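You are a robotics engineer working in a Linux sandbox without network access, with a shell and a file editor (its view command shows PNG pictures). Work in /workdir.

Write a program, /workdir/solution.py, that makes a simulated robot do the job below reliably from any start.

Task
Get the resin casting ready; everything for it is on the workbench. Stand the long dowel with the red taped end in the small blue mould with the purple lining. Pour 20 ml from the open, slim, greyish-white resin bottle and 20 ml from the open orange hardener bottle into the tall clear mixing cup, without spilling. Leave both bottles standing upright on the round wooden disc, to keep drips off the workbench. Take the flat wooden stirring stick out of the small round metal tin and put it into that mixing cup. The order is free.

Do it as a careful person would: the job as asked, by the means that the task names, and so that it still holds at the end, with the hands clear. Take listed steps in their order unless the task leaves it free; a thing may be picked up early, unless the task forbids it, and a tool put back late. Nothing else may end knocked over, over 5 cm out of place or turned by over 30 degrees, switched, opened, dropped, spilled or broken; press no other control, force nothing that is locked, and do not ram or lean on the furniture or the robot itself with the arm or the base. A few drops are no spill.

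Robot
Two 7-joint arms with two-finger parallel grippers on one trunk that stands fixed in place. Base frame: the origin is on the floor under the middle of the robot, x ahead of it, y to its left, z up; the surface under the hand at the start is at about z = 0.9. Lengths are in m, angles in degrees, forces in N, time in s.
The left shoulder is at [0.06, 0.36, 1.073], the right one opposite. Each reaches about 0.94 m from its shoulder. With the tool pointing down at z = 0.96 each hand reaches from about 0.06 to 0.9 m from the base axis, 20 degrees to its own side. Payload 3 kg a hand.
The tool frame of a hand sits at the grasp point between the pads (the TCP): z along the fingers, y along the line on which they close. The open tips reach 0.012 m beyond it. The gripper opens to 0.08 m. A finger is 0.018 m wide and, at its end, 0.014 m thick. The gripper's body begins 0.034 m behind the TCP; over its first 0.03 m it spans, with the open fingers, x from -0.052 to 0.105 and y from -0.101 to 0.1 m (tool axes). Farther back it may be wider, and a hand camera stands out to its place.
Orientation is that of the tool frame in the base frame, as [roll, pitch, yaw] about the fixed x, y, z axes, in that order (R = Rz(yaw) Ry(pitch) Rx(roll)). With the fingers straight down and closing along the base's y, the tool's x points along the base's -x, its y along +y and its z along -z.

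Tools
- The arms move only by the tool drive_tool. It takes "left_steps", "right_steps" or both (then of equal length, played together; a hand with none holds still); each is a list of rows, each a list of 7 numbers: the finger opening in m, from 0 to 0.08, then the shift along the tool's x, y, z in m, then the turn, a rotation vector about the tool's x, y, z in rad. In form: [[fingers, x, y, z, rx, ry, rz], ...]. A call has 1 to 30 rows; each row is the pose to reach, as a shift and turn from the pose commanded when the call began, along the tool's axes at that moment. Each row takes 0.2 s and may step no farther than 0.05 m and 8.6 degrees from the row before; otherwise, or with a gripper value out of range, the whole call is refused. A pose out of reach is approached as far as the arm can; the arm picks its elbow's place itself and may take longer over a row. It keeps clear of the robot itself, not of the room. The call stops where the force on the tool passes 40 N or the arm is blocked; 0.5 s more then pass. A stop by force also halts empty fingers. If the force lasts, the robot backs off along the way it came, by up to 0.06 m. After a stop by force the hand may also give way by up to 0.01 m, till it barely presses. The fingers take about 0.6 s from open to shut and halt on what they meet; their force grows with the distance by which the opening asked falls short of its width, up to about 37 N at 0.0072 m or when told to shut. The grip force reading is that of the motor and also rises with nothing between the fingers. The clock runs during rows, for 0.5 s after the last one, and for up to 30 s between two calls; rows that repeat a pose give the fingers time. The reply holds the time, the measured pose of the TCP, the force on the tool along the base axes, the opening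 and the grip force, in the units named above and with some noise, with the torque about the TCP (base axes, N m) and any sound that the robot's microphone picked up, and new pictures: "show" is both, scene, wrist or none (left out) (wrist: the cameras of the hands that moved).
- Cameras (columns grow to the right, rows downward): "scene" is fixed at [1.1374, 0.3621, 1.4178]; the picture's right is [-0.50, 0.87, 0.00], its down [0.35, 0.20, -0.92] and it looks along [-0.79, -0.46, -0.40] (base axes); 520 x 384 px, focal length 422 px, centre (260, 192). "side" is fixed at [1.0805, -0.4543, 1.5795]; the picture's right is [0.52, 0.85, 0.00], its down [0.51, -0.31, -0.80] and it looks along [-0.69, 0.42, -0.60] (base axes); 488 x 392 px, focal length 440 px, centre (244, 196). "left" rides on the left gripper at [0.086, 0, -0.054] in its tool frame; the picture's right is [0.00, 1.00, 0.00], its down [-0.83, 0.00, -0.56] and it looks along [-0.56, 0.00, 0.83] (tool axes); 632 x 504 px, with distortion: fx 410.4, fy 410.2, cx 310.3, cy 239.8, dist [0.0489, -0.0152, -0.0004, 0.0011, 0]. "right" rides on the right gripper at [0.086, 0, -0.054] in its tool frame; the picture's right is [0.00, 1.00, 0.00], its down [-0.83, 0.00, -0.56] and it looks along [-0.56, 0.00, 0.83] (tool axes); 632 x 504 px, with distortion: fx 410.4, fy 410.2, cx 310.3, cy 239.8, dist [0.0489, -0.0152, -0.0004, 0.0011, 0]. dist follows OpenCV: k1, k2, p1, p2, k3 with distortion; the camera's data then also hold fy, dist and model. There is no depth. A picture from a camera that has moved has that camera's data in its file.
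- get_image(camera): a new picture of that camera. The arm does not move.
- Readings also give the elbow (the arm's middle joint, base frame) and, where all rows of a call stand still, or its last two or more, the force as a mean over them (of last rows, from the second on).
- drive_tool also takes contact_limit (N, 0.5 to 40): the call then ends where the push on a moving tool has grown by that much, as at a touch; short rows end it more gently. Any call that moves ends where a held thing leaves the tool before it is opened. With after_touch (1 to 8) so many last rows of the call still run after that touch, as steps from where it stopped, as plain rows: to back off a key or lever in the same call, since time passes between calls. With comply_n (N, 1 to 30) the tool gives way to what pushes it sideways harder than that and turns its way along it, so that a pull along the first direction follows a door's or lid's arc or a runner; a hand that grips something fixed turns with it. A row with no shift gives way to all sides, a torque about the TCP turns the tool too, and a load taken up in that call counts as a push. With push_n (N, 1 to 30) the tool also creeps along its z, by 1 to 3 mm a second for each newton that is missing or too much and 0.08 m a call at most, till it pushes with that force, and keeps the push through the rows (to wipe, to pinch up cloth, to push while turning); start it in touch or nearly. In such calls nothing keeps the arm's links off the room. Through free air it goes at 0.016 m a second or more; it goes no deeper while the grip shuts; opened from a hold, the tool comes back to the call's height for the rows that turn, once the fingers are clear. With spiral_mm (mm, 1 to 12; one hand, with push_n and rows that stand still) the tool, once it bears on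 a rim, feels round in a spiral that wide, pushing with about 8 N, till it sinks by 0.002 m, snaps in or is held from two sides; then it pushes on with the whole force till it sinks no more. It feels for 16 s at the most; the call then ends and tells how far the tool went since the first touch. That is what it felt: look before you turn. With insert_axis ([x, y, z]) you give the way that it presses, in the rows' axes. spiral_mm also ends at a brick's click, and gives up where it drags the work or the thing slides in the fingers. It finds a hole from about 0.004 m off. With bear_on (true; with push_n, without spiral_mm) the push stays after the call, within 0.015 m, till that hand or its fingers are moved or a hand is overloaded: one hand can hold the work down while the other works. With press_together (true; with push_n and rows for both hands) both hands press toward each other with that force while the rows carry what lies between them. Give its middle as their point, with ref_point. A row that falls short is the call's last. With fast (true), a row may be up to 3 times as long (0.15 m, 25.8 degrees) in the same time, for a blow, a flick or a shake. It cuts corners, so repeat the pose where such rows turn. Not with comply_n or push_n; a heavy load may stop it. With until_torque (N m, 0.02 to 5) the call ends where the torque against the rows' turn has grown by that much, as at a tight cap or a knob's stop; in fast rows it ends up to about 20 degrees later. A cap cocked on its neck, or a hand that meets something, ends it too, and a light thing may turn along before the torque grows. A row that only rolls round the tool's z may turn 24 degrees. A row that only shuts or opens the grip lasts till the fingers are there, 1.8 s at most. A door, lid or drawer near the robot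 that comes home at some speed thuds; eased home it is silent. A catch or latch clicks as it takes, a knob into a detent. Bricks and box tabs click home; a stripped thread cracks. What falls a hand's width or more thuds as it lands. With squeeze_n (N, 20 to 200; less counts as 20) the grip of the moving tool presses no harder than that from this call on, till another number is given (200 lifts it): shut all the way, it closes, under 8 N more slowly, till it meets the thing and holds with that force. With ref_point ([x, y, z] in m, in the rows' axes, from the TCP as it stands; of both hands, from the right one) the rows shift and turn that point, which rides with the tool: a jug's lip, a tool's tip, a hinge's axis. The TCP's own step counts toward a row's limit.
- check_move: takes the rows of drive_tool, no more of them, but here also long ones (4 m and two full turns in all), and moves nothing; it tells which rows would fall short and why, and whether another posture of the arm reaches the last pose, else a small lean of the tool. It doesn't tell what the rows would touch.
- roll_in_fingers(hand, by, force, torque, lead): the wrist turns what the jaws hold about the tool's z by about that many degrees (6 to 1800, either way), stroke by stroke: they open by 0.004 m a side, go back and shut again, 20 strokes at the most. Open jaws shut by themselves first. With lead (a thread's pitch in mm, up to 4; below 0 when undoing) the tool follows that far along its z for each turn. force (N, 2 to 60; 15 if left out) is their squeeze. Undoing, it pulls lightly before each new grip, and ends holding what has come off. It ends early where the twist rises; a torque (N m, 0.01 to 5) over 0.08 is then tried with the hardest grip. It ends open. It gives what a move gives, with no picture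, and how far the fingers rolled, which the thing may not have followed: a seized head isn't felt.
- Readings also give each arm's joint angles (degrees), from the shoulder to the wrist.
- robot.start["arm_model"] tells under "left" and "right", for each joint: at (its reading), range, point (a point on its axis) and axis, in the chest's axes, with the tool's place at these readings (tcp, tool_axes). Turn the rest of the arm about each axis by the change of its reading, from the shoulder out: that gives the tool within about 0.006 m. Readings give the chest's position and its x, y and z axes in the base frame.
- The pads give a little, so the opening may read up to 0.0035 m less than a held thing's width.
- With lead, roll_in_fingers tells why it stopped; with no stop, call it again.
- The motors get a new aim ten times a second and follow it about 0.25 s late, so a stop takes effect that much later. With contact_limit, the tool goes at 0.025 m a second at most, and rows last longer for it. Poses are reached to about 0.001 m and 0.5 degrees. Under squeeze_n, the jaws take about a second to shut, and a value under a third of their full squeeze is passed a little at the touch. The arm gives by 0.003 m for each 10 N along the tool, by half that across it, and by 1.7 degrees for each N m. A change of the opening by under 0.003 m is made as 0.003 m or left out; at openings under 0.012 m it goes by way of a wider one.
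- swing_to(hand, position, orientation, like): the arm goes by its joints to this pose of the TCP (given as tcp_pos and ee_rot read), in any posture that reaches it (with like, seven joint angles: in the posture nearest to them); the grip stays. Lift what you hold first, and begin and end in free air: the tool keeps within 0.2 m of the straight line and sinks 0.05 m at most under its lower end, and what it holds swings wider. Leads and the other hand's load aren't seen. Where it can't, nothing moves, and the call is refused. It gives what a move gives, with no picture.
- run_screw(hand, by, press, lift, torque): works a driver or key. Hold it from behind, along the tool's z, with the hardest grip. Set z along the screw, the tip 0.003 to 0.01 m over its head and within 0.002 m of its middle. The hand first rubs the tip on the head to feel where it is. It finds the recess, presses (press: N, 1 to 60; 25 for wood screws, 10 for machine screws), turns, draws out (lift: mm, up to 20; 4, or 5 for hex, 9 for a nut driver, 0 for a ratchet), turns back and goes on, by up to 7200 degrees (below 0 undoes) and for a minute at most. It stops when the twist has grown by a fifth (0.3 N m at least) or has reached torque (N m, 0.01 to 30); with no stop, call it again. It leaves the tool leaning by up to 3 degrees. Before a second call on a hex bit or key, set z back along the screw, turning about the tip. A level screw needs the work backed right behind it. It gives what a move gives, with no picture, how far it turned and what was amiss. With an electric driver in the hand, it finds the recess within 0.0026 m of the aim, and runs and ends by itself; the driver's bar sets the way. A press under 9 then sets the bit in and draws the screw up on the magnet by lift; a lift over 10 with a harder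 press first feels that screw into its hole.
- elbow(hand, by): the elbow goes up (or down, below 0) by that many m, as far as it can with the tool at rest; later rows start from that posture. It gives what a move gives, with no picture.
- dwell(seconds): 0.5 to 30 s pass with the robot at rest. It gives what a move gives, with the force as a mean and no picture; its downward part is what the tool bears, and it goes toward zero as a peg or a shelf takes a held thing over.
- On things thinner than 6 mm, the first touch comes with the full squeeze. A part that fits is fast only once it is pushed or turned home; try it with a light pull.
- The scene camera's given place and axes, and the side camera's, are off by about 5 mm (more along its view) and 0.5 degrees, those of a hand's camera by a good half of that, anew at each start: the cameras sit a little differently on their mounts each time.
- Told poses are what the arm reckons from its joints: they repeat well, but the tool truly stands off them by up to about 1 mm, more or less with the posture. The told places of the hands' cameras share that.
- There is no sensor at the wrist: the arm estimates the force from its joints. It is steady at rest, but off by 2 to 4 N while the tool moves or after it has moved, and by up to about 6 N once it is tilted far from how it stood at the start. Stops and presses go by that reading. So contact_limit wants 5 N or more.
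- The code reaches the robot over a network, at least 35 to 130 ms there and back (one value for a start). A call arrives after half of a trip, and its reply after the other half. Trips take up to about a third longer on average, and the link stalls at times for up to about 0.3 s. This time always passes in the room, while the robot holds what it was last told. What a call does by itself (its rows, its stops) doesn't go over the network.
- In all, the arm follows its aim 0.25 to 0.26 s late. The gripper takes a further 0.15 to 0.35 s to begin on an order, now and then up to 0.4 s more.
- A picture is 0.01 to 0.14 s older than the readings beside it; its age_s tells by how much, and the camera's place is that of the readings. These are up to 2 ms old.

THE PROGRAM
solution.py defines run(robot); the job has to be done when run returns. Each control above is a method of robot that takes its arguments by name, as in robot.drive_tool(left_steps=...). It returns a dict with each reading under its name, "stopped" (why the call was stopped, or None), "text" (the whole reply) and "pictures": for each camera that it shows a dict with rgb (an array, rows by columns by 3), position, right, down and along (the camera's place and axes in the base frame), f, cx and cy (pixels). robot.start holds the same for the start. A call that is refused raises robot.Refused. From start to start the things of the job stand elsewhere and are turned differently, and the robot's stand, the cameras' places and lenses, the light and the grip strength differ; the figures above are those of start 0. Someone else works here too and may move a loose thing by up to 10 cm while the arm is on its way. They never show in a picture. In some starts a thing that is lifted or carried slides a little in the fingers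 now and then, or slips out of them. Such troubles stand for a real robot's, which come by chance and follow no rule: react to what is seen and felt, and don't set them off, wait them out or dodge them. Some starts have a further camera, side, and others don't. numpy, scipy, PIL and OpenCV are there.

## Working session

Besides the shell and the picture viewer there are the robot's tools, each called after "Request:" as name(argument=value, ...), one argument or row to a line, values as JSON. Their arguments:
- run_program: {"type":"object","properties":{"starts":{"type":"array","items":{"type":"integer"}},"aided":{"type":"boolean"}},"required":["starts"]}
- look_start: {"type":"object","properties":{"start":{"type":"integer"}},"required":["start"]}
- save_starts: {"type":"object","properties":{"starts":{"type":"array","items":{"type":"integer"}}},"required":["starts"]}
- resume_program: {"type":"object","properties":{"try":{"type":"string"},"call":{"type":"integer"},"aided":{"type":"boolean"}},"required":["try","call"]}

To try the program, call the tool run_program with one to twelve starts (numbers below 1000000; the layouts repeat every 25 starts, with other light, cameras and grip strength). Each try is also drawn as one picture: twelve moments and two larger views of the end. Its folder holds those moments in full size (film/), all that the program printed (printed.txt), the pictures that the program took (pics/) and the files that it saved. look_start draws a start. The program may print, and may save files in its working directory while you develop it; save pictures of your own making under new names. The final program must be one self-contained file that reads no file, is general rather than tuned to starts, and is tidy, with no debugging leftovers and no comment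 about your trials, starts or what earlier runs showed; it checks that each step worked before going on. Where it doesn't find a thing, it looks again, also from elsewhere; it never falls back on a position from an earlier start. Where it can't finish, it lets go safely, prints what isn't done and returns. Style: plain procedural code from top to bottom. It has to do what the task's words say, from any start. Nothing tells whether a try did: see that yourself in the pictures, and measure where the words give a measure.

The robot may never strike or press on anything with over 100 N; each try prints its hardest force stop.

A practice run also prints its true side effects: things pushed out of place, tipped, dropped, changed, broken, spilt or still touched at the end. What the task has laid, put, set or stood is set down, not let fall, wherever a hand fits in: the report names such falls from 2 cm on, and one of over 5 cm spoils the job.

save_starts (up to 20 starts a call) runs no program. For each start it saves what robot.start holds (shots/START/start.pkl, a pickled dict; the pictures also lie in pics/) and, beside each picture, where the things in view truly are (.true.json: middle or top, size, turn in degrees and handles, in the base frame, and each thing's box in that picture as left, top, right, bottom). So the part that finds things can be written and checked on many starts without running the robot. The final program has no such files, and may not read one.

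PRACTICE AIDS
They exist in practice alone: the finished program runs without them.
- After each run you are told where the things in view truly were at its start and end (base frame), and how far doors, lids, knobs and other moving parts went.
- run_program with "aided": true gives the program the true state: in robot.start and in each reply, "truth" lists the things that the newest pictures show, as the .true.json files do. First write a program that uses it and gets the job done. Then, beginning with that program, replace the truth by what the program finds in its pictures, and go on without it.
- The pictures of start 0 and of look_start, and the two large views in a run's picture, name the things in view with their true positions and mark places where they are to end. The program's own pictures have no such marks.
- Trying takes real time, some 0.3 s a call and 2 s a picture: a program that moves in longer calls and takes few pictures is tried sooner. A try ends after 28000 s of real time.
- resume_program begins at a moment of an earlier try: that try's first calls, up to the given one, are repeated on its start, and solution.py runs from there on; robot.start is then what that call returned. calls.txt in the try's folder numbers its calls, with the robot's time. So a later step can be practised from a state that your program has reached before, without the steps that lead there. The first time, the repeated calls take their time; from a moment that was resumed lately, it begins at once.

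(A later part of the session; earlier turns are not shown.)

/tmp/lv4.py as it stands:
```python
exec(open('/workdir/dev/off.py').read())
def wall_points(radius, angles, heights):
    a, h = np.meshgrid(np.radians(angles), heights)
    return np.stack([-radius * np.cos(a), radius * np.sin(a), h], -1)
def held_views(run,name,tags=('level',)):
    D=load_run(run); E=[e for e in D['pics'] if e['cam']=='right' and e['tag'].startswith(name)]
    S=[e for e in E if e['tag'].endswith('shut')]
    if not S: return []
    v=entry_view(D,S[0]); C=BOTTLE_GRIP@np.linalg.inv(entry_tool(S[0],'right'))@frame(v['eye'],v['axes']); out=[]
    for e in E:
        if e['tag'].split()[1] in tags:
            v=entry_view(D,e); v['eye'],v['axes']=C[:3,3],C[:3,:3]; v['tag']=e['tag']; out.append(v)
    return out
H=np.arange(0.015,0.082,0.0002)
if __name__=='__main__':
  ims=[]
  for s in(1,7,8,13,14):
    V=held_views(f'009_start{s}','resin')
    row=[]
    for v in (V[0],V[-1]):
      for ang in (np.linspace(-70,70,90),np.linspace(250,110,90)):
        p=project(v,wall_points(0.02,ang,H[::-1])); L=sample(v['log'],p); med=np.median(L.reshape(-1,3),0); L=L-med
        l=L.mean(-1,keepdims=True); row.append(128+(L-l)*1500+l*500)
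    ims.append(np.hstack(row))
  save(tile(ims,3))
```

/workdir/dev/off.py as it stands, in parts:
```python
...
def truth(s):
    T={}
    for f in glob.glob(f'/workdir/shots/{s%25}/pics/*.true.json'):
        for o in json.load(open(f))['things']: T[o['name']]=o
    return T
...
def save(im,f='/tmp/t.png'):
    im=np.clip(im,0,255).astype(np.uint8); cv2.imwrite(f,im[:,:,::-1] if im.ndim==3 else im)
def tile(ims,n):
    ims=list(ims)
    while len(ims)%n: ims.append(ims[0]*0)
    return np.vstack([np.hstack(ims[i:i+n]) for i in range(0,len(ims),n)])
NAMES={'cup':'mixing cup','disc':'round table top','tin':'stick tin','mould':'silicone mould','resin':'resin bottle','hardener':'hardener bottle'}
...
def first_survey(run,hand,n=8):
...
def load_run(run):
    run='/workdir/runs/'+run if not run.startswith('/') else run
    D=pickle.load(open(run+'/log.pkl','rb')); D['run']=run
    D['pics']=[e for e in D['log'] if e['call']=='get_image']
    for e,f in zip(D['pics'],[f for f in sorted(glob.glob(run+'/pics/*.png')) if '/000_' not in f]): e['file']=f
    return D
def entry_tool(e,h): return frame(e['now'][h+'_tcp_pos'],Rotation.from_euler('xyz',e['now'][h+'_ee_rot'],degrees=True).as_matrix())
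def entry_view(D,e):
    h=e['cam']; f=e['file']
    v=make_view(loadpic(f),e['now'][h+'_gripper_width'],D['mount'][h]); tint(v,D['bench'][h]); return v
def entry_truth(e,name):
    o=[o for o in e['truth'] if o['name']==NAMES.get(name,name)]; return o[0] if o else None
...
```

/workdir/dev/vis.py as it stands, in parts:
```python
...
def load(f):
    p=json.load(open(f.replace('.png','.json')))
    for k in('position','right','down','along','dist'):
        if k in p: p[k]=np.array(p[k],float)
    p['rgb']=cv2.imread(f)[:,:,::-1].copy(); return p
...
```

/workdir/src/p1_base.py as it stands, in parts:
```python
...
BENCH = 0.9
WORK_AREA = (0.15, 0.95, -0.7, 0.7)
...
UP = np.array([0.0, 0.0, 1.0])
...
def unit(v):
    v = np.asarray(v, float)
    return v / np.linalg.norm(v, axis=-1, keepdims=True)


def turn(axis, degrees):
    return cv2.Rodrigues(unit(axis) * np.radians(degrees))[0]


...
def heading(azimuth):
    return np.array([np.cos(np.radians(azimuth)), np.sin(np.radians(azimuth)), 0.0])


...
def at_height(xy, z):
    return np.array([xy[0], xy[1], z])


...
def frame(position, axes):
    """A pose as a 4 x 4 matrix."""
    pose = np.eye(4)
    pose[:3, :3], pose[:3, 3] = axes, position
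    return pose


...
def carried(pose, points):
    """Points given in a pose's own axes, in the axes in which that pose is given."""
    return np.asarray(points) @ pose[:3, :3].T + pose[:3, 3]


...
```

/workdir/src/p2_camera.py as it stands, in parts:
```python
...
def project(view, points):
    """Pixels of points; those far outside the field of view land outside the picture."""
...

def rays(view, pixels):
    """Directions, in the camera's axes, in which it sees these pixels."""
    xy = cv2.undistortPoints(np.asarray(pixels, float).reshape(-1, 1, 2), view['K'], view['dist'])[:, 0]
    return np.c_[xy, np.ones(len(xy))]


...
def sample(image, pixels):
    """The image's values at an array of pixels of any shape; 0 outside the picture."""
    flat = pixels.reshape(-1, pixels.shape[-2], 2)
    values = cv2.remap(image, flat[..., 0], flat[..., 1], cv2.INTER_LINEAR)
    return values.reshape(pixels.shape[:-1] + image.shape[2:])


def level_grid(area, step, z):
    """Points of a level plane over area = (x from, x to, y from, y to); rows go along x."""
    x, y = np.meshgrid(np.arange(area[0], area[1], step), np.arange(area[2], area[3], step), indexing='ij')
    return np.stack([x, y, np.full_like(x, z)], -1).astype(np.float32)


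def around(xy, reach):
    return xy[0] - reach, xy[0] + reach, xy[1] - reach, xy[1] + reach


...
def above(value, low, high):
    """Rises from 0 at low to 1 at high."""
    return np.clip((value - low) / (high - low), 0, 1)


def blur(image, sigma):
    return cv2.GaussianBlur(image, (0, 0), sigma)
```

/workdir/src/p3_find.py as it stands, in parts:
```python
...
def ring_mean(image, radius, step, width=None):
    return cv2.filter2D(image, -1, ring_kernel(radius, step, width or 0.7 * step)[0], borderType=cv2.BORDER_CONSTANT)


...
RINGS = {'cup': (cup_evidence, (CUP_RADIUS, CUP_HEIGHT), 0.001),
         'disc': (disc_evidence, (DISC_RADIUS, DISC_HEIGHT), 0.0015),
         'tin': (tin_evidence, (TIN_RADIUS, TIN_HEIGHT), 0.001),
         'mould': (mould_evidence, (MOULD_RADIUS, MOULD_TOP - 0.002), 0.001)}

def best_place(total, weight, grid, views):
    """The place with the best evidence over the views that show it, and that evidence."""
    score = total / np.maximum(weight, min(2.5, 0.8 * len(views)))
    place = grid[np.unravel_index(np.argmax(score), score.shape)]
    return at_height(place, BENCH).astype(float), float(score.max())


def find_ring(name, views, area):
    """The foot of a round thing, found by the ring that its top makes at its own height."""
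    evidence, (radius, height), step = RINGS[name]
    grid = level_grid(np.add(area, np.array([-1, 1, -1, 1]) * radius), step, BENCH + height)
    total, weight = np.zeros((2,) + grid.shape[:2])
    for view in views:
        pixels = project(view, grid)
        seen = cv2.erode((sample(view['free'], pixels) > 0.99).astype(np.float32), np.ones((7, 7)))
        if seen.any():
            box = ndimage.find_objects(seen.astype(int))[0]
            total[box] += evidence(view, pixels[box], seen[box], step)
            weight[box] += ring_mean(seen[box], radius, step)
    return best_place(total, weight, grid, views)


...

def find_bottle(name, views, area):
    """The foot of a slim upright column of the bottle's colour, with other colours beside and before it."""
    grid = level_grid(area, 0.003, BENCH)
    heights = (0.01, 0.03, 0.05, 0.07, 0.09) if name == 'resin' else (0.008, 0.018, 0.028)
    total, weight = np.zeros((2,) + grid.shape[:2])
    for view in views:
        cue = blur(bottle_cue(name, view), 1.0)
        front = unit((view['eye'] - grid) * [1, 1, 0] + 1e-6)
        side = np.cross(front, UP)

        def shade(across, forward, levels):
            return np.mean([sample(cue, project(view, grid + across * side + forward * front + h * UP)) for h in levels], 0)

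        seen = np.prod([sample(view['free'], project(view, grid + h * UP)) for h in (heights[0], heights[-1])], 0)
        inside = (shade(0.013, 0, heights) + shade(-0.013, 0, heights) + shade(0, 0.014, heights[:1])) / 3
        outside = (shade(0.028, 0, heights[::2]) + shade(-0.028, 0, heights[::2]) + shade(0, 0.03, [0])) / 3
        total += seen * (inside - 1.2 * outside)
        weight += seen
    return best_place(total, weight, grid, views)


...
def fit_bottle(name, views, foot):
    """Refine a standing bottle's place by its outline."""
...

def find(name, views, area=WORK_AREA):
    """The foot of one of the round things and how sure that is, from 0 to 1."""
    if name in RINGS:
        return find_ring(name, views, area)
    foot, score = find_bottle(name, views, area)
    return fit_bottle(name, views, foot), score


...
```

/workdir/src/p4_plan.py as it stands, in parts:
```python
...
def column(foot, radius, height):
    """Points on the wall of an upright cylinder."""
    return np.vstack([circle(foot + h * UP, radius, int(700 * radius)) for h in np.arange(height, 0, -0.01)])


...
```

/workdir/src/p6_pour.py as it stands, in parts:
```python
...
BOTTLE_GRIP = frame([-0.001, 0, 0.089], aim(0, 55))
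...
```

View /tmp/t.png

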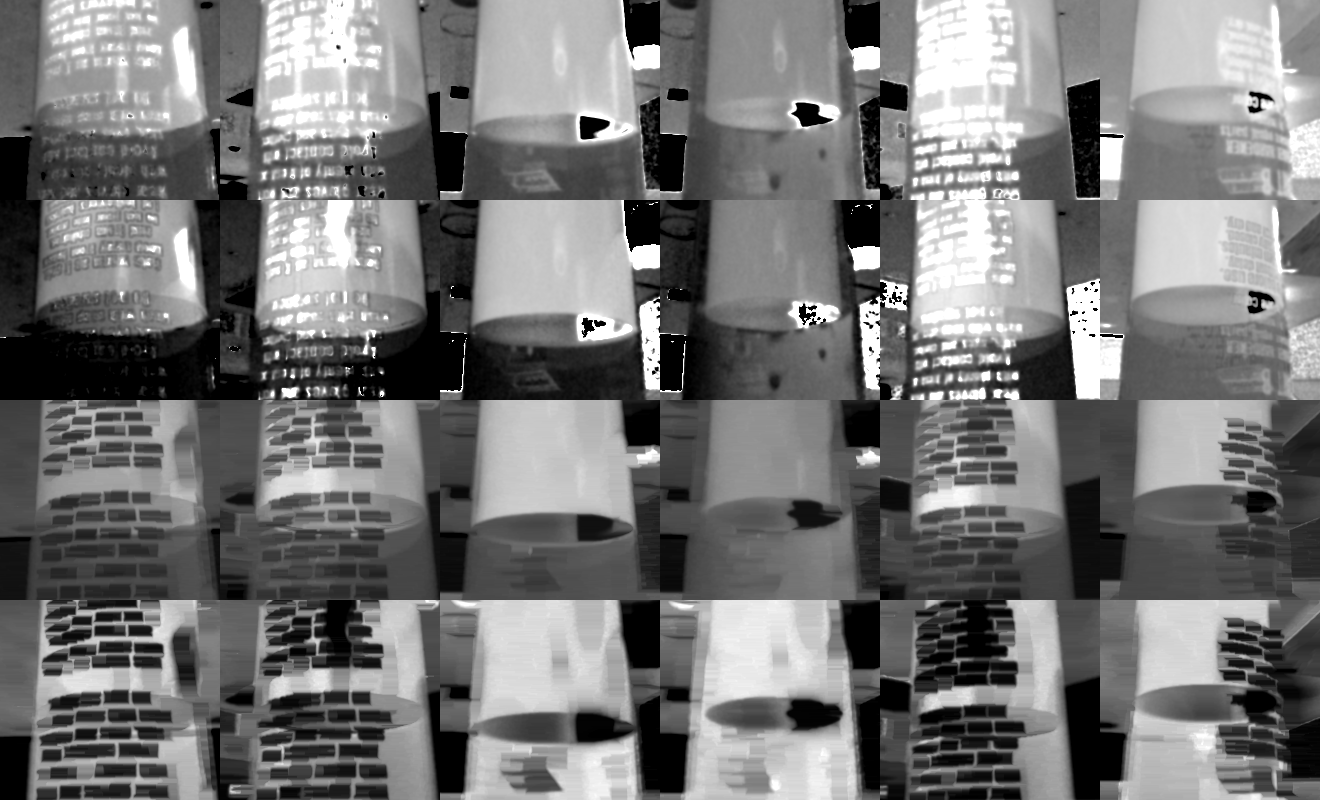

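```bash
cd /workdir; cat > /tmp/lv7.py <<'E'
exec(open('/tmp/lv4.py').read().rsplit('if __'+'name__',1)[0])
LEVELS=H
def unprinted(name, view):
    """A mask of the pixels that show neither a label's print nor a glint."""
    blue = view['log'][..., 2]
    if name == 'resin':
        marked = cv2.morphologyEx(blue, cv2.MORPH_BLACKHAT, np.ones((15, 15))) > 0.15
        marked |= cv2.morphologyEx(blue, cv2.MORPH_TOPHAT, np.ones((1, 41))) > 0.3
    else:
        marked = cv2.morphologyEx(blue, cv2.MORPH_TOPHAT, np.ones((13, 13))) > TH
    return 1 - cv2.dilate(marked.astype(np.float32), np.ones((3, 3)))
def rise(view, image, mask, angles, depth):
    pixels = project(view, wall_points(0.02, angles, LEVELS))
    seen = (sample(mask, pixels) > 0.99).astype(float)
    n=int(3*depth/0.0002)
    band = np.r_[np.zeros(n+1), np.exp(-0.5 * (np.arange(1,n+1) *0.0002/ depth) ** 2)]
    shares = [ndimage.correlate1d(seen, b / b.sum(), axis=0) for b in (band, band[::-1])]
    upper, lower = (ndimage.correlate1d(seen * sample(image, pixels), b / b.sum(), axis=0) / (s + 1e-6) for b, s in zip((band, band[::-1]), shares))
    weight = above(np.minimum(*shares), 0.3, 1)
    return (np.tanh(upper - lower) * weight).sum(1) / (weight.sum(1) + 5)
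def prof(name,v):
    m=unprinted(name,v); r,y,l=v['red'],v['yellow'],v['light']
    near,far=((r-y)/0.03,(l+2*r)/0.06) if name=='resin' else CUE(r,y,l)
    A=np.linspace(-A0,A0,90)
    return rise(v,near,m,A,0.0008),rise(v,far,m,180+np.linspace(-A1,A1,90),0.0008),(rise(v,-r/0.2,m,A,0.004) if name=='hardener' else 0*H)
if __name__=='__main__':
  R=pickle.load(open('/tmp/levels.pkl','rb'))
  VV={(s,n):held_views(f'009_start{s}',n,('shut','lifted','level','over')) for s in(1,7,8,13,14) for n in('resin','hardener')}
  for TH,A0,A1,CUE,W,lab in((0.25,65,65,lambda r,y,l:(-r/0.1,y/0.12),0,'old'),(0.25,72,80,lambda r,y,l:(-r/0.1,y/0.12),0,'wide'),
        (0.25,72,80,lambda r,y,l:((-r-y)/0.2,(y-r)/0.2),0,'mix'),(0.25,72,80,lambda r,y,l:((-r-y)/0.2,(y-r)/0.2),1,'mix+W'),(0.15,72,80,lambda r,y,l:((-r-y)/0.2,(y-r)/0.2),1,'mix+W th.15'),(0.35,72,80,lambda r,y,l:((-r-y)/0.2,(y-r)/0.2),1,'mix+W th.35'),
        (0.25,72,80,lambda r,y,l:((-r-0.5*y)/0.15,(0.5*y-r)/0.1),0.5,'mix2')):
    print(lab)
    for (s,n),V in VV.items():
      if len(V)<4 or (n=='resin' and lab not in('old','wide')): continue
      o=[]
      for v in V:
        a,b,c=prof(n,v); t=ndimage.gaussian_filter1d(a+b+W*c,1.5); k=np.argmax(t); o.append((t[k],t[k]-t[np.abs(H-H[k])>0.002].max(),H[k]*1000))
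      o=np.array(o); print('  ',s,n[:3],'score %.2f margin %.2f/%.2f'%(o[:,0].min(),o[:,1].min(),np.median(o[:,1])),o[:6,2])
E
python3 /tmp/lv7.py
```

```text
old
   1 res score 0.90 margin 0.59/0.86 [63.8 63.8 63.6 63.6 63.8 63.8]
   7 res score 1.02 margin 0.83/1.13 [52.2 52.4 52.4 52.4 52.4 52.4]
   7 har score 0.61 margin 0.43/1.01 [56.6 56.6 56.4 56.6 56.6 56.6]
   8 res score 0.69 margin 0.37/0.60 [57.  57.6 56.8 57.  57.2 56.8]
   8 har score 0.81 margin 0.15/0.81 [60.8 61.  60.4 60.6 60.6 60.6]
   13 res score 0.77 margin 0.48/0.65 [60.6 60.6 60.8 61.  60.8 60.8]
   13 har score 0.51 margin 0.10/0.20 [55.2 55.  55.4 55.2 55.  55.2]
   14 res score 1.18 margin 0.80/1.05 [57.4 57.4 57.4 57.4 57.2 57.4]
   14 har score 1.05 margin 0.65/0.93 [56.8 56.6 56.6 57.  57.2 57. ]
wide
   1 res score 0.82 margin 0.56/0.77 [63.8 63.8 63.8 63.6 63.8 63.8]
   7 res score 0.96 margin 0.78/1.10 [52.2 52.4 52.4 52.4 52.4 52.4]
   7 har score 0.77 margin 0.61/0.91 [56.6 56.6 56.4 56.6 56.6 56.8]
   8 res score 0.62 margin 0.42/0.58 [57.  57.4 56.8 57.  57.4 56.8]
   8 har score 0.76 margin 0.08/0.81 [60.8 60.8 60.4 60.6 60.6 60.6]
   13 res score 0.80 margin 0.53/0.67 [60.6 60.6 60.8 61.  60.8 60.8]
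   13 har score 0.61 margin 0.45/0.58 [55.4 55.  55.4 55.2 55.2 55.2]
   14 res score 1.13 margin 0.80/1.07 [57.4 57.4 57.4 57.4 57.2 57.4]
   14 har score 0.99 margin 0.61/0.93 [56.8 56.6 56.6 57.  57.2 57. ]
mix
   7 har score 0.67 margin 0.51/0.84 [56.6 56.6 56.6 56.6 56.6 56.8]
   8 har score 0.73 margin 0.24/0.85 [60.8 61.  60.6 60.8 60.8 60.6]
   13 har score 0.38 margin 0.15/0.42 [55.2 55.  55.4 55.8 55.4 55.4]
   14 har score 1.07 margin 0.73/0.87 [57.  57.  56.6 57.  57.2 57.2]
mix+W
   7 har score 1.19 margin 0.57/0.97 [56.6 56.6 56.6 56.6 56.8 56.8]
   8 har score 1.11 margin 0.31/0.95 [61.  61.  60.8 60.8 60.8 60.6]
   13 har score 0.68 margin 0.19/0.49 [55.2 55.  55.6 55.6 55.2 55.4]
   14 har score 1.65 margin 0.81/0.99 [57.  57.2 56.8 57.  57.2 57.2]
mix+W th.15
   7 har score 1.19 margin 0.55/0.91 [56.6 56.6 56.6 56.6 56.4 56.8]
   8 har score 1.12 margin 0.37/0.98 [61.  61.  60.8 60.8 61.  60.8]
   13 har score 0.63 margin 0.24/0.53 [55.2 55.  55.4 55.4 55.  55.4]
   14 har score 1.59 margin 0.78/0.94 [57.  57.2 56.8 57.  57.2 57.2]
mix+W th.35
   7 har score 0.91 margin 0.37/1.08 [56.6 56.6 56.6 56.6 56.6 56.8]
   8 har score 1.05 margin 0.26/0.91 [61.  61.  60.8 60.8 60.8 60.6]
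   13 har score 0.69 margin 0.16/0.44 [55.2 55.  55.6 55.6 55.4 55.4]
   14 har score 1.60 margin 0.76/0.91 [57.  57.2 56.8 57.2 57.4 57.2]
mix2
   7 har score 1.00 margin 0.55/1.02 [56.6 56.6 56.8 57.  57.  57. ]
   8 har score 0.79 margin 0.11/0.85 [61.  61.2 61.  61.2 61.2 60.8]
   13 har score 0.61 margin 0.29/0.51 [55.2 55.  55.4 55.8 56.  55.6]
   14 har score 1.46 margin 0.78/0.95 [57.2 57.2 56.8 57.2 57.4 57.2]
```

```bash
cd /workdir; cat > /tmp/a.py <<'E'
exec(open('/workdir/dev/off.py').read())
R=pickle.load(open('/tmp/levels.pkl','rb'))
for s in(1,7,8,14):
    D=load_run(f'009_start{s}'); best=0;tr=None
    for e in D['log']:
        if 'right_tcp_pos' in e['now']:
            B=entry_tool(e,'right')@np.linalg.inv(BOTTLE_GRIP); t=np.degrees(np.arccos(B[2,2]))
            if t>best and t>55 and 'level' in e['tag']+'level': best=t; tl=t; 
        if e['call']=='get_image' and e['cam']=='right' and ' level ' in e['tag']:
            if float(e['tag'].split()[2])>=78: print(s,e['tag'],'read %.2f'%best,'level %.1f'%(1000*R.get((s,e['tag'].split()[0],e['tag']),0)))
            best=0
        if 'stream' in e['tag'] and e['call']=='get_image': 
            n=e['tag'].split()[0]; o=entry_truth(e,n); print('     ',{k:v for k,v in (o or {}).items() if k not in('name','box')}, B[:3,2])
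E
python3 /tmp/a.py; cat runs/009_start8/printed.txt | tail -30
```

```text
1 resin level 78 4 read 78.30 level 63.7
1 resin level 82 4 read 82.00 level 61.7
1 resin level 82 12 read 82.00 level 60.3
      {'centre': [0.632, -0.076, 1.034], 'size': [0.042, 0.042, 0.12], 'yaw': 34.0, 'tilt': 86, 'foot_top_z': [1.004, 1.063]} [-0.338   0.9387  0.068 ]
1 resin level 86 4 read 86.10 level 48.8
1 resin level 90 1 read 89.80 level 42.5
7 resin level 78 4 read 77.80 level 52.3
7 resin level 82 4 read 82.40 level 52.2
7 resin level 82 12 read 81.80 level 52.3
      {'centre': [0.714, -0.085, 1.035], 'size': [0.042, 0.042, 0.12], 'yaw': -160.0, 'tilt': 86, 'foot_top_z': [1.006, 1.063]} [-0.3388  0.9386  0.0645]
7 resin level 86 4 read 86.30 level 47.1
7 resin level 90 1 read 90.10 level 41.9
7 hardener level 78 4 read 78.20 level 56.5
7 hardener level 82 4 read 82.10 level 56.3
7 hardener level 82 12 read 81.70 level 56.6
      {'centre': [0.703, -0.088, 1.035], 'size': [0.042, 0.042, 0.12], 'yaw': 173.0, 'tilt': 86, 'foot_top_z': [1.005, 1.065]} [-0.1706  0.9829  0.0697]
7 hardener level 86 4 read 86.00 level 49.1
7 hardener level 90 1 read 89.80 level 43.3
8 resin level 78 4 read 78.20 level 56.8
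8 resin level 82 4 read 81.70 level 57.0
8 resin level 82 12 read 81.80 level 56.7
      {'centre': [0.638, -0.158, 1.035], 'size': [0.042, 0.042, 0.12], 'yaw': 11.0, 'tilt': 86, 'foot_top_z': [1.003, 1.068]} [-0.3419  0.9371  0.0697]
8 resin level 86 4 read 86.00 level 47.6
8 resin level 90 1 read 89.80 level 41.6
8 hardener level 78 4 read 78.20 level 60.6
8 hardener level 82 4 read 82.40 level 56.6
8 hardener level 82 12 read 81.90 level 57.0
      {'centre': [0.638, -0.157, 1.034], 'size': [0.042, 0.042, 0.12], 'yaw': -159.0, 'tilt': 87, 'foot_top_z': [1.003, 1.066]} [-0.3388  0.9383  0.0697]
8 hardener level 86 4 read 86.00 level 44.7
8 hardener level 90 1 read 90.00 level 38.2
14 resin level 78 4 read 78.00 level 57.4
14 resin level 82 4 read 82.00 level 57.2
14 resin level 82 12 read 82.00 level 57.1
      {'centre': [0.686, -0.167, 1.031], 'size': [0.042, 0.042, 0.12], 'yaw': -161.0, 'tilt': 83, 'foot_top_z': [0.999, 1.063]} [-0.3403  0.9333  0.1149]
14 resin level 86 4 read 83.40 level 55.2
14 resin level 90 1 read 83.40 level 54.6
14 hardener level 78 4 read 78.00 level 57.0
14 hardener level 82 4 read 82.00 level 57.1
14 hardener level 82 12 read 81.80 level 56.9
      {'centre': [0.686, -0.166, 1.032], 'size': [0.042, 0.042, 0.12], 'yaw': -68.0, 'tilt': 83, 'foot_top_z': [1.003, 1.06]} [-0.3383  0.9344  0.1115]
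14 hardener level 86 4 read 83.60 level 55.7
14 hardener level 90 1 read 83.50 level 55.6
   locate cup [ 0.6145 -0.0935  0.9   ] 1.27 [-0.5 -0.5]
   locate disc [ 0.475  -0.3615  0.9   ] 0.8 [-1.  -0.5]
   choose grab 41 [(np.float64(0.63), -30), (np.float64(0.61), -30)]
   near [1.3 0.7]
   choose pour 40 [(np.float64(0.48), (110, 0)), (np.float64(0.48), (130, 0))]
   choose watch 46 [(np.float64(0.94), (90, 65)), (np.float64(0.94), (90, 65))]
   cup [ 0. -2.] 0.94
   cup [ 0. -2.] 0.95
   choose place 71 [(np.float64(0.83), (2, 135)), (np.float64(0.81), (1, 105))]
   touch right stopped in row 6 (right hand): the force on the tool changed by as much as was asked; the commanded pose now lies on the row's line, as far along as the tool got 0.6 [ 0.4767 -0.3071  1.008 ]
   touch right stopped in row 3 (right hand): the force on the tool changed by as much as was asked; the commanded pose now lies on the row's line, as far along as the tool got 1.7 [ 0.4762 -0.3073  1.0081]
   touch right stopped in row 3 (right hand): the force on the tool changed by as much as was asked; the commanded pose now lies on the row's line, as far along as the tool got 1.5 [ 0.4764 -0.3073  1.0081]
   touch right stopped in row 3 (right hand): the force on the tool changed by as much as was asked; the commanded pose now lies on the row's line, as far along as the tool got 1.1 [ 0.4765 -0.3073  1.0081]
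{'name': 'resin bottle', 'centre': [0.477, -0.307, 0.978], 'size': [0.042, 0.042, 0.12], 'yaw': -21.0, 'tilt': 0, 'foot_top_z': [0.918, 1.037]} [ 0.475  -0.3065  0.918 ]
   locate hardener [ 0.6813 -0.37    0.9   ] 0.88 [-0.7 -1. ]
   locate cup [ 0.6145 -0.0935  0.9   ] 1.17 [-0.5 -0.5]
   locate disc [ 0.475  -0.3615  0.9   ] 0.77 [-1.  -0.5]
   choose grab 31 [(np.float64(0.74), -45), (np.float64(0.57), -60)]
   near [0.3 0.3]
   choose pour 36 [(np.float64(0.47), (110, 0)), (np.float64(0.47), (130, 0))]
   choose watch 46 [(np.float64(0.94), (90, 65)), (np.float64(0.94), (90, 65))]
   cup [ 0. -2.] 0.97
   cup [ 0. -2.] 0.95
   choose place 13 [(np.float64(0.63), (2, 180)), (np.float64(0.47), (2, 135))]
   touch right stopped in row 6 (right hand): the force on the tool changed by as much as was asked; the commanded pose now lies on the row's line, as far along as the tool got 1.0 [ 0.5145 -0.4009  1.0081]
   touch right stopped in row 3 (right hand): the force on the tool changed by as much as was asked; the commanded pose now lies on the row's line, as far along as the tool got 1.3 [ 0.5146 -0.4008  1.0081]
   touch right stopped in row 3 (right hand): the force on the tool changed by as much as was asked; the commanded pose now lies on the row's line, as far along as the tool got 2.8 [ 0.5147 -0.4007  1.0081]
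   touch right stopped in row 3 (right hand): the force on the tool changed by as much as was asked; the commanded pose now lies on the row's line, as far along as the tool got 2.1 [ 0.5149 -0.4007  1.0081]
{'name': 'hardener bottle', 'centre': [0.516, -0.399, 0.978], 'size': [0.042, 0.042, 0.12], 'yaw': -63.0, 'tilt': 0, 'foot_top_z': [0.918, 1.037]} [ 0.5139 -0.4004  0.918 ]
clock 330.7 calls 176/tmp/a.py:7: RuntimeWarning: invalid value encountered in arccos
  B=entry_tool(e,'right')@np.linalg.inv(BOTTLE_GRIP); t=np.degrees(np.arccos(B[2,2]))
```

```bash
cd /workdir; cat > /tmp/a.py <<'E'
exec(open('/workdir/dev/off.py').read())
def hide(view,points):
    hull=cv2.convexHull(project(view,points).astype(np.int32))
    cv2.fillConvexPoly(view['free'],hull,0)
ims=[]
for s in(1,7,8,13,14):
    D=load_run(f'009_start{s}'); T=truth(s)
    for e in D['pics']:
        if e['cam']=='right' and (e['tag'].endswith(('level','90 1','over disc'))):
            v=entry_view(D,e); B=entry_tool(e,'right')@np.linalg.inv(BOTTLE_GRIP); hide(v,carried(B,column(-0.002*UP,0.023,0.1)))
            n='disc' if 'disc' in e['tag'] else 'cup'; t=np.array(T[NAMES[n]]['centre'])
            f,sc=find(n,[v],around(t,0.12)); print(s,e['tag'],((f-t)[:2]*1000).round(1),round(sc,2))
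            if n=='disc': ims.append(v['rgb'][:300:2,::2])
save(tile(ims,3))
E
python3 /tmp/a.py
```

```text
1 resin level [-0.5  0.5] 0.97
1 resin level 90 1 [0.5 0.5] 0.98
1 resin over disc [-156.5   20.5] 0.2
7 resin level [0.5 0.5] 1.23
7 resin level 90 1 [ 0.5 -0.5] 1.18
7 resin over disc [-0.5  1. ] 0.29
7 hardener level [-0.5  0.5] 1.28
7 hardener level 90 1 [0.5 0.5] 1.29
7 hardener over disc [-0.5  2.5] 0.27
8 resin level [-0.5 -0.5] 0.98
8 resin level 90 1 [-0.5 -0.5] 0.96
8 resin over disc [-0.5 -0.5] 0.19
8 hardener level [-0.5 -0.5] 0.95
8 hardener level 90 1 [-0.5 -0.5] 0.97
8 hardener over disc [ 1. -2.] 0.22
13 resin level [-0.5  0.5] 0.9
13 resin level 90 1 [-0.5  0.5] 0.92
13 resin over disc [-216.5  -48.5] 0.19
13 hardener level [-0.5 -0.5] 0.88
14 resin level [-0.5 -0.5] 1.13
14 resin level 90 1 [-0.5 -0.5] 1.09
14 resin over disc [-186.5   76. ] 0.22
14 hardener level [-0.5 -0.5] 1.09
14 hardener level 90 1 [-0.5 -0.5] 1.09
14 hardener over disc [179.5 118. ] 0.22
```

View /tmp/t.png

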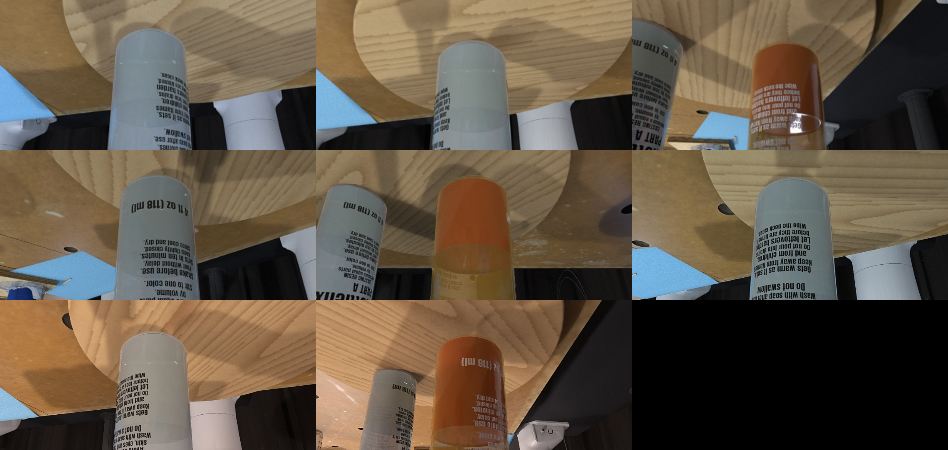

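```bash
cd /workdir; python3 - <<'E'
import re
p='src/p3_find.py'; s=open(p).read()
s=s.replace('''def best_place(total, weight, grid, views):
    """The place with the best evidence over the views that show it, and that evidence."""
    score = total / np.maximum(weight, min(2.5, 0.8 * len(views)))
''','''def best_place(total, weight, grid, least):
    """The place with the best mean evidence, and that evidence; a place seen less than least times scores lower."""
    score = total / np.maximum(weight, least)
''')
s=s.replace("def find_ring(name, views, area):","def find_ring(name, views, area, least):")
s=s.replace('''            weight[box] += ring_mean(seen[box], radius, step)
    return best_place(total, weight, grid, views)''','''            weight[box] += ring_mean(seen[box], radius, step)
    inner = (slice(int(radius / step), -int(radius / step)),) * 2
    return best_place(total[inner], weight[inner], grid[inner], least)''')
s=s.replace("def find_bottle(name, views, area):","def find_bottle(name, views, area, least, ground):").replace("grid = level_grid(area, 0.003, BENCH)","grid = level_grid(area, 0.003, ground)")
s=s.replace('''        weight += seen
    return best_place(total, weight, grid, views)''','''        weight += seen
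    foot, score = best_place(total, weight, grid, least)
    return fit_bottle(name, views, at_height(foot, ground)), score''')
s=s.replace('''def find(name, views, area=WORK_AREA):
    """The foot of one of the round things and how sure that is, from 0 to 1."""
    if name in RINGS:
        return find_ring(name, views, area)
    foot, score = find_bottle(name, views, area)
    return fit_bottle(name, views, foot), score
''','''def find(name, views, area, ground=BENCH):
    """The foot of one of the round things and how sure that is, from 0 to 1."""
    least = min(2.5, 0.8 * len(views))
    return find_ring(name, views, area, least) if name in RINGS else find_bottle(name, views, area, least, ground)
''')
open(p,'w').write(s)
p='src/p2_camera.py'; s=open(p).read()
s=s.replace('''def rays(view, pixels):''','''def hide(view, points):
    """Leave the part of a view that a thing with these points covers out of its mask."""
    cv2.fillConvexPoly(view['free'], cv2.convexHull(project(view, points).astype(np.int32)), 0)


def rays(view, pixels):''')
open(p,'w').write(s)
E
cat > /tmp/a.py <<'E'
exec(open('/workdir/dev/off.py').read())
rng=np.random.default_rng(0)
for s in(1,7,8,13,14):
    D=load_run(f'009_start{s}'); T=truth(s)
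    for e in D['pics']:
        if e['cam']=='right' and (e['tag'].endswith(('over disc'))):
            v=entry_view(D,e); B=entry_tool(e,'right')@np.linalg.inv(BOTTLE_GRIP); hide(v,carried(B,column(-0.002*UP,0.023,0.1)))
            t=np.array(T[NAMES['disc']]['centre'])
            f,sc=find_ring('disc',[v],around(t,0.005),0.2)
            off=[find_ring('disc',[v],around(t+heading(rng.uniform(0,360))*rng.uniform(0.025,0.1),0.005),0.2)[1] for _ in range(40)]
            print(s,e['tag'],((f-t)[:2]*1000).round(1),round(sc,2),np.sort(off)[-4:].round(2))
E
python3 /tmp/a.py
cat > /tmp/lv8.py <<'E'
exec(open('/tmp/lv4.py').read().rsplit('if __'+'name__',1)[0])
def edges(view, sigma):
    return blur(np.tanh(np.sqrt(np.square(np.gradient(view['log'], axis=(0, 1))).sum((0, 3))) / 0.1), sigma)
def slid(x):
    pivot = BOTTLE_GRIP[:3, 3]; spin = turn([0, 1, 0], x[2])
    return frame(pivot + [x[0], 0, x[1]] - spin @ pivot, spin)
def track(before, view, level):
    heights = np.arange(-0.002, 0.1, 0.001)
    wall = wall_points(0.021, np.degrees(np.arcsin(np.linspace(-0.98, 0.98, 25))), heights[np.abs(heights - level + 0.005) > 0.01]).reshape(-1,3)
    best = np.zeros(3)
    for sigma, spans, counts in ((4, (0.006, 0.018, 12), (3, 25, 9)), (2, (0.004, 0.0015, 3), (7, 5, 7)), (1, (0.001, 0.0005, 0.8), (7, 7, 7))):
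        tries = np.vstack([np.zeros(3),best + np.stack(np.meshgrid(*[np.linspace(-s, s, n) for s, n in zip(spans, counts)]), -1).reshape(-1, 3)])
        pattern = sample(edges(before, sigma), project(before, wall))
        found = sample(edges(view, sigma), project(view, np.array([carried(slid(x), wall) for x in tries])))
        match = unit(found - found.mean(1, keepdims=True)) @ unit(pattern - pattern.mean())
        best = tries[np.argmax(match)]
    return best, match.max(), match[0]
if __name__=='__main__':
  for s in(1,7,8,13,14):
    for name in('resin','hardener'):
      V=held_views(f'009_start{s}',name,('shut','lifted','level','over'))
      if len(V)<4: continue
      f=lambda a,b:(lambda r:'%s %.2f+%.2f'%((r[0]*[1000,1000,1]).round(1),r[2],r[1]-r[2]))(track(a,b,0.058))
      W=dict(V[-2]); C=slid([0,-0.002,0])@frame(W['eye'],W['axes']); W['eye'],W['axes']=C[:3,3],C[:3,:3]
      W2=dict(V[-2]); C=slid([0.001,-0.008,-5])@frame(W2['eye'],W2['axes']); W2['eye'],W2['axes']=C[:3,3],C[:3,:3]
      print(s,name[:3],f(V[0],V[2]),'|',f(V[2],V[-2]),'|',f(V[-2],V[-1]),'| fake',f(V[2],W),f(V[0],W2))
E
python3 /tmp/lv8.py
```

```text
1 resin over disc [5.  0.5] 0.39 [0.15 0.16 0.19 0.19]
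7 resin over disc [0.5 0.5] 0.52 [0.13 0.15 0.16 0.17]
7 hardener over disc [0.5 0.5] 0.68 [0.18 0.18 0.18 0.29]
8 resin over disc [ 0.5 -1. ] 0.79 [0.13 0.14 0.16 0.2 ]
8 hardener over disc [ 2. -1.] 0.57 [0.16 0.17 0.19 0.26]
13 resin over disc [ 2. -1.] 0.55 [0.16 0.18 0.18 0.24]
14 resin over disc [-5.5  2. ] 0.46 [0.14 0.16 0.19 0.2 ]
14 hardener over disc [0.5 0.5] 0.32 [0.13 0.16 0.17 0.19]
1 res [ 0.   0.  -0.3] 0.94+0.00 | [0.  0.2 0. ] 0.99+0.00 | [ 0.3 -0.2  0.3] 0.94+0.00 | fake [ 0.3 -1.9  0.2] 0.83+0.16 [ 1.  -7.8 -5.2] 0.62+0.33
7 res [ 0.7 -0.2  0. ] 0.90+0.01 | [0. 0. 0.] 0.99+0.00 | [-0.7  0.2 -0.3] 0.91+0.00 | fake [-0.3 -1.9 -0.3] 0.83+0.16 [ 1.3 -8.1 -5.3] 0.54+0.36
7 har [0. 0. 0.] 0.77+0.00 | [0.3 0.2 0. ] 0.91+0.02 | [ 0.   0.  -0.3] 0.80+0.00 | fake [ 0.7 -1.9  0.2] 0.69+0.24 [ 1.  -7.7 -5.7] 0.41+0.33
8 res [-0.3  0.   0. ] 0.83+0.00 | [-0.7 -0.2 -0.2] 0.88+0.03 | [0. 0. 0.] 0.95+0.00 | fake [-0.3 -2.3  0. ] 0.58+0.33 [ 0.3 -8.2 -5. ] 0.20+0.54
8 har [ 1.  -0.3 -0.3] 0.55+0.00 | [-0.3  0.   0. ] 0.89+0.01 | [0.  0.  0.3] 0.74+0.00 | fake [-0.3 -2.1  0. ] 0.70+0.20 [-1.  -8.5 -7.3] 0.31+0.22
13 res [ 0.   0.  -0.3] 0.91+0.00 | [-0.3  0.  -0.3] 0.97+0.00 | [0. 0. 0.] 0.93+0.00 | fake [-0.7 -1.9 -0.5] 0.72+0.26 [ 0.7 -8.1 -5.3] 0.45+0.45
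13 har [ 0.   0.  -0.3] 0.81+0.00 | [ 0.   0.  -0.5] 0.93+0.02 | [0. 0. 0.] 0.98+0.00 | fake [ 0.3 -2.1 -0.3] 0.76+0.18 [ 0.3 -7.8 -6.3] 0.44+0.33
14 res [ 2.  -0.6  0.2] 0.84+0.05 | [-0.3  0.  -0.5] 0.97+0.00 | [-0.7  0.2 -0.5] 0.93+0.00 | fake [ 0.  -2.1 -0.3] 0.77+0.20 [ 2.3 -8.4 -5.5] 0.52+0.35
14 har [ 0.  -0.2  0. ] 0.74+0.00 | [ 0.7  0.2 -0.5] 0.78+0.05 | [-0.7  0.2 -0.7] 0.69+0.01 | fake [ 0.3 -1.8 -0.8] 0.73+0.10 [ 1.  -7.8 -6.2] 0.34+0.30
```

```bash
cd /workdir; cat > /tmp/a.py <<'E'
exec(open('/workdir/dev/off.py').read())
T=truth(9)
for k,o in T.items(): print(k,{a:b for a,b in o.items() if a not in('name','box')})
ims=[]
for run in [f'/workdir/runs/008_start{s}' for s in(9,11,4,6)]:
    V,M,B=first_survey(run,'left'); g=level_grid((0.2,0.9,-0.15,0.7),0.0015,BENCH)
    st=np.array([np.where(sample(v['free'],project(v,g))[...,None]>0.99,sample(v['rgb'].astype(np.float32),project(v,g)),np.nan) for v in V])
    ims.append(np.nan_to_num(np.nanmedian(st,0))[::-1,::-1])
save(tile(ims,2))
E
python3 /tmp/a.py 2>/dev/null
```

```text
taped dowel {'centre': [0.399, 0.25, 0.903], 'size': [0.24, 0.007, 0.007], 'yaw': -176.0, 'tilt': 0, 'foot_top_z': [0.9, 0.907]}
silicone mould {'centre': [0.397, 0.054, 0.931], 'size': [0.048, 0.048, 0.038], 'yaw': 90.0, 'tilt': 0, 'foot_top_z': [0.912, 0.95]}
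resin bottle {'centre': [0.51, -0.32, 0.96], 'size': [0.042, 0.042, 0.12], 'yaw': 179.0, 'tilt': 0, 'foot_top_z': [0.9, 1.019]}
mixing cup {'centre': [0.74, -0.106, 0.947], 'size': [0.074, 0.073, 0.095], 'yaw': 99.0, 'tilt': 0, 'foot_top_z': [0.9, 0.995]}
round table top {'centre': [0.33, -0.378, 0.909], 'size': [0.22, 0.22, 0.018], 'yaw': 2.0, 'tilt': 0, 'foot_top_z': [0.9, 0.918]}
hardener bottle {'centre': [0.498, -0.07, 0.96], 'size': [0.042, 0.042, 0.12], 'yaw': -125.0, 'tilt': 0, 'foot_top_z': [0.9, 1.019]}
stirring stick {'centre': [0.571, 0.181, 0.954], 'size': [0.114, 0.01, 0.002], 'yaw': 85.0, 'tilt': 63, 'foot_top_z': [0.904, 1.005]}
resin box lid {'centre': [0.424, 0.329, 1.042], 'handles': [[0.414, 0.335, 1.053]], 'moves': 'turns', 'axis': [0.5, 0.87, 0.0], 'pivot': [0.443, 0.318, 1.027], 'now': 36.5, 'shut_open': [0.0, 170.0]}
stick tin {'centre': [0.56, 0.17, 0.934], 'size': [0.054, 0.054, 0.068], 'yaw': 90.0, 'tilt': 0, 'foot_top_z': [0.9, 0.968]}
crumpled cling film {'centre': [0.398, 0.049, 0.918], 'corners': [[0.36, 0.056, 0.913], [0.404, 0.008, 0.913], [0.443, 0.046, 0.918], [0.394, 0.095, 0.912]], 'top_z': 0.939}
plywood offcut {'centre': [0.414, 0.091, 0.906], 'size': [0.175, 0.13, 0.012], 'yaw': 94.0, 'tilt': 0, 'foot_top_z': [0.9, 0.912]}
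measuring cup {'centre': [0.574, 0.014, 0.916], 'size': [0.042, 0.042, 0.032], 'yaw': 110.0, 'tilt': 0, 'foot_top_z': [0.9, 0.932]}
resin box {'centre': [0.423, 0.33, 0.963], 'size': [0.088, 0.046, 0.127], 'yaw': 60.0, 'tilt': 0, 'foot_top_z': [0.9, 1.027]}
putty plug {'centre': [0.77, 0.095, 1.007], 'size': [0.035, 0.034, 0.026], 'yaw': 90.0, 'tilt': 0, 'foot_top_z': [0.994, 1.02]}
wood splint {'centre': [0.343, -0.016, 0.902], 'size': [0.042, 0.006, 0.002], 'yaw': 94.0, 'tilt': 0, 'foot_top_z': [0.901, 0.903]}
calib 749 451 0.00067 [ 0.6  1.7 -4.4  2.5 -0.9  7.6]
calib 958 637 0.00062 [ 1.3  0.4 -0.1 -2.1  1.7  2.4]
```

View /tmp/t.png

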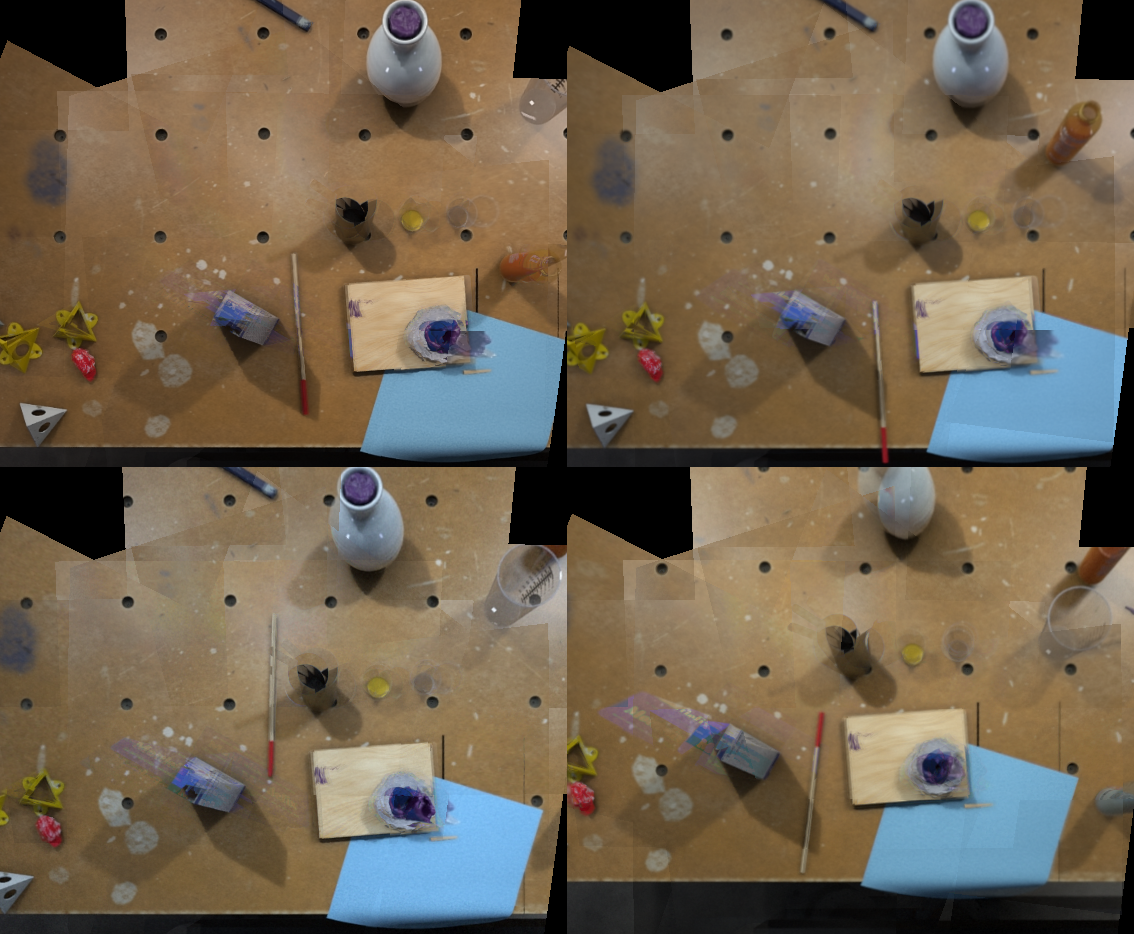

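```bash
cd /workdir; cat /tmp/p8.py
sed -n 1,200p runs/009_start8/calls.txt | sed -n '36,60p' | cut -c1-160
```

```text
src=open('/tmp/p4.py').read().replace('P=[TRUNK]','P=[OTHER]')
exec(src.split("for s in range(15)")[0].replace("exec(open('/tmp/p.py').read().split(\"if __name__\")[0])","exec(open('/workdir/dev/off.py').read())"))
st=start_of(0); ARM={h:arm_model(st,h) for h in('left','right')}
Q={h:inverse(ARM[h],frame([0.38,0.55*side(h),1.33],aim(0,90)),np.radians([-15,-35,-15,118,-10,92,-28])) for h in ARM}
print({h:np.degrees(q).round() for h,q in Q.items()})
for s in range(15):
    T=truth(s); out=f'{s}'; t=time.time()
    foot=lambda n: at_height(T[NAMES[n]]['centre'],0.9)
    o=T['taped dowel']; tip=np.array(o['centre'])+0.12*heading(o['yaw']); tip[2]=0.9035; d=leaning(tip,o['yaw']+180,90); t=time.time()
    for h in('left','right'):
      arm=ARM[h]; OTHER=arm_surface(ARM[other(h)],Q[other(h)]); O=obst(T)
      F=ranked(arm,dowel_grab_paths(d),O,load=fingers(0.02)); seen=set(); out+=f'\n     {h} n{len(F)}'
      for m,k,q in F:
        if k in seen: continue
        seen.add(k)
        G=ranked(arm,dowel_place_paths(dowel_grip(*k),foot('mould')),O)
        if G or len(seen)==1: out+=f' | {m:.2f} {np.round(k,3).tolist()} '+(f'{G[0][0]:.2f} {G[0][1]} n{len(G)}' if G else 'NO')
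        if G: break
    print(out.replace('\n',' '),f'{time.time()-t:.1f}s')
36 56.2 s swing_to
37 58.0 s drive_tool
38 58.1 s get_image
39 59.9 s drive_tool
40 59.9 s get_image
41 61.5 s drive_tool
42 61.6 s get_image
43 64.2 s drive_tool
44 64.3 s get_image
45 70.5 s drive_tool
46 70.6 s get_image
47 73.2 s swing_to
48 74.7 s drive_tool
49 74.8 s get_image
50 77.4 s drive_tool
51 77.5 s get_image
52 82.1 s drive_tool
53 84.9 s drive_tool
54 84.9 s get_image
55 87.7 s drive_tool
56 92.3 s drive_tool
57 95.3 s drive_tool
58 95.3 s get_image
59 98.3 s drive_tool
60 102.9 s drive_tool
```

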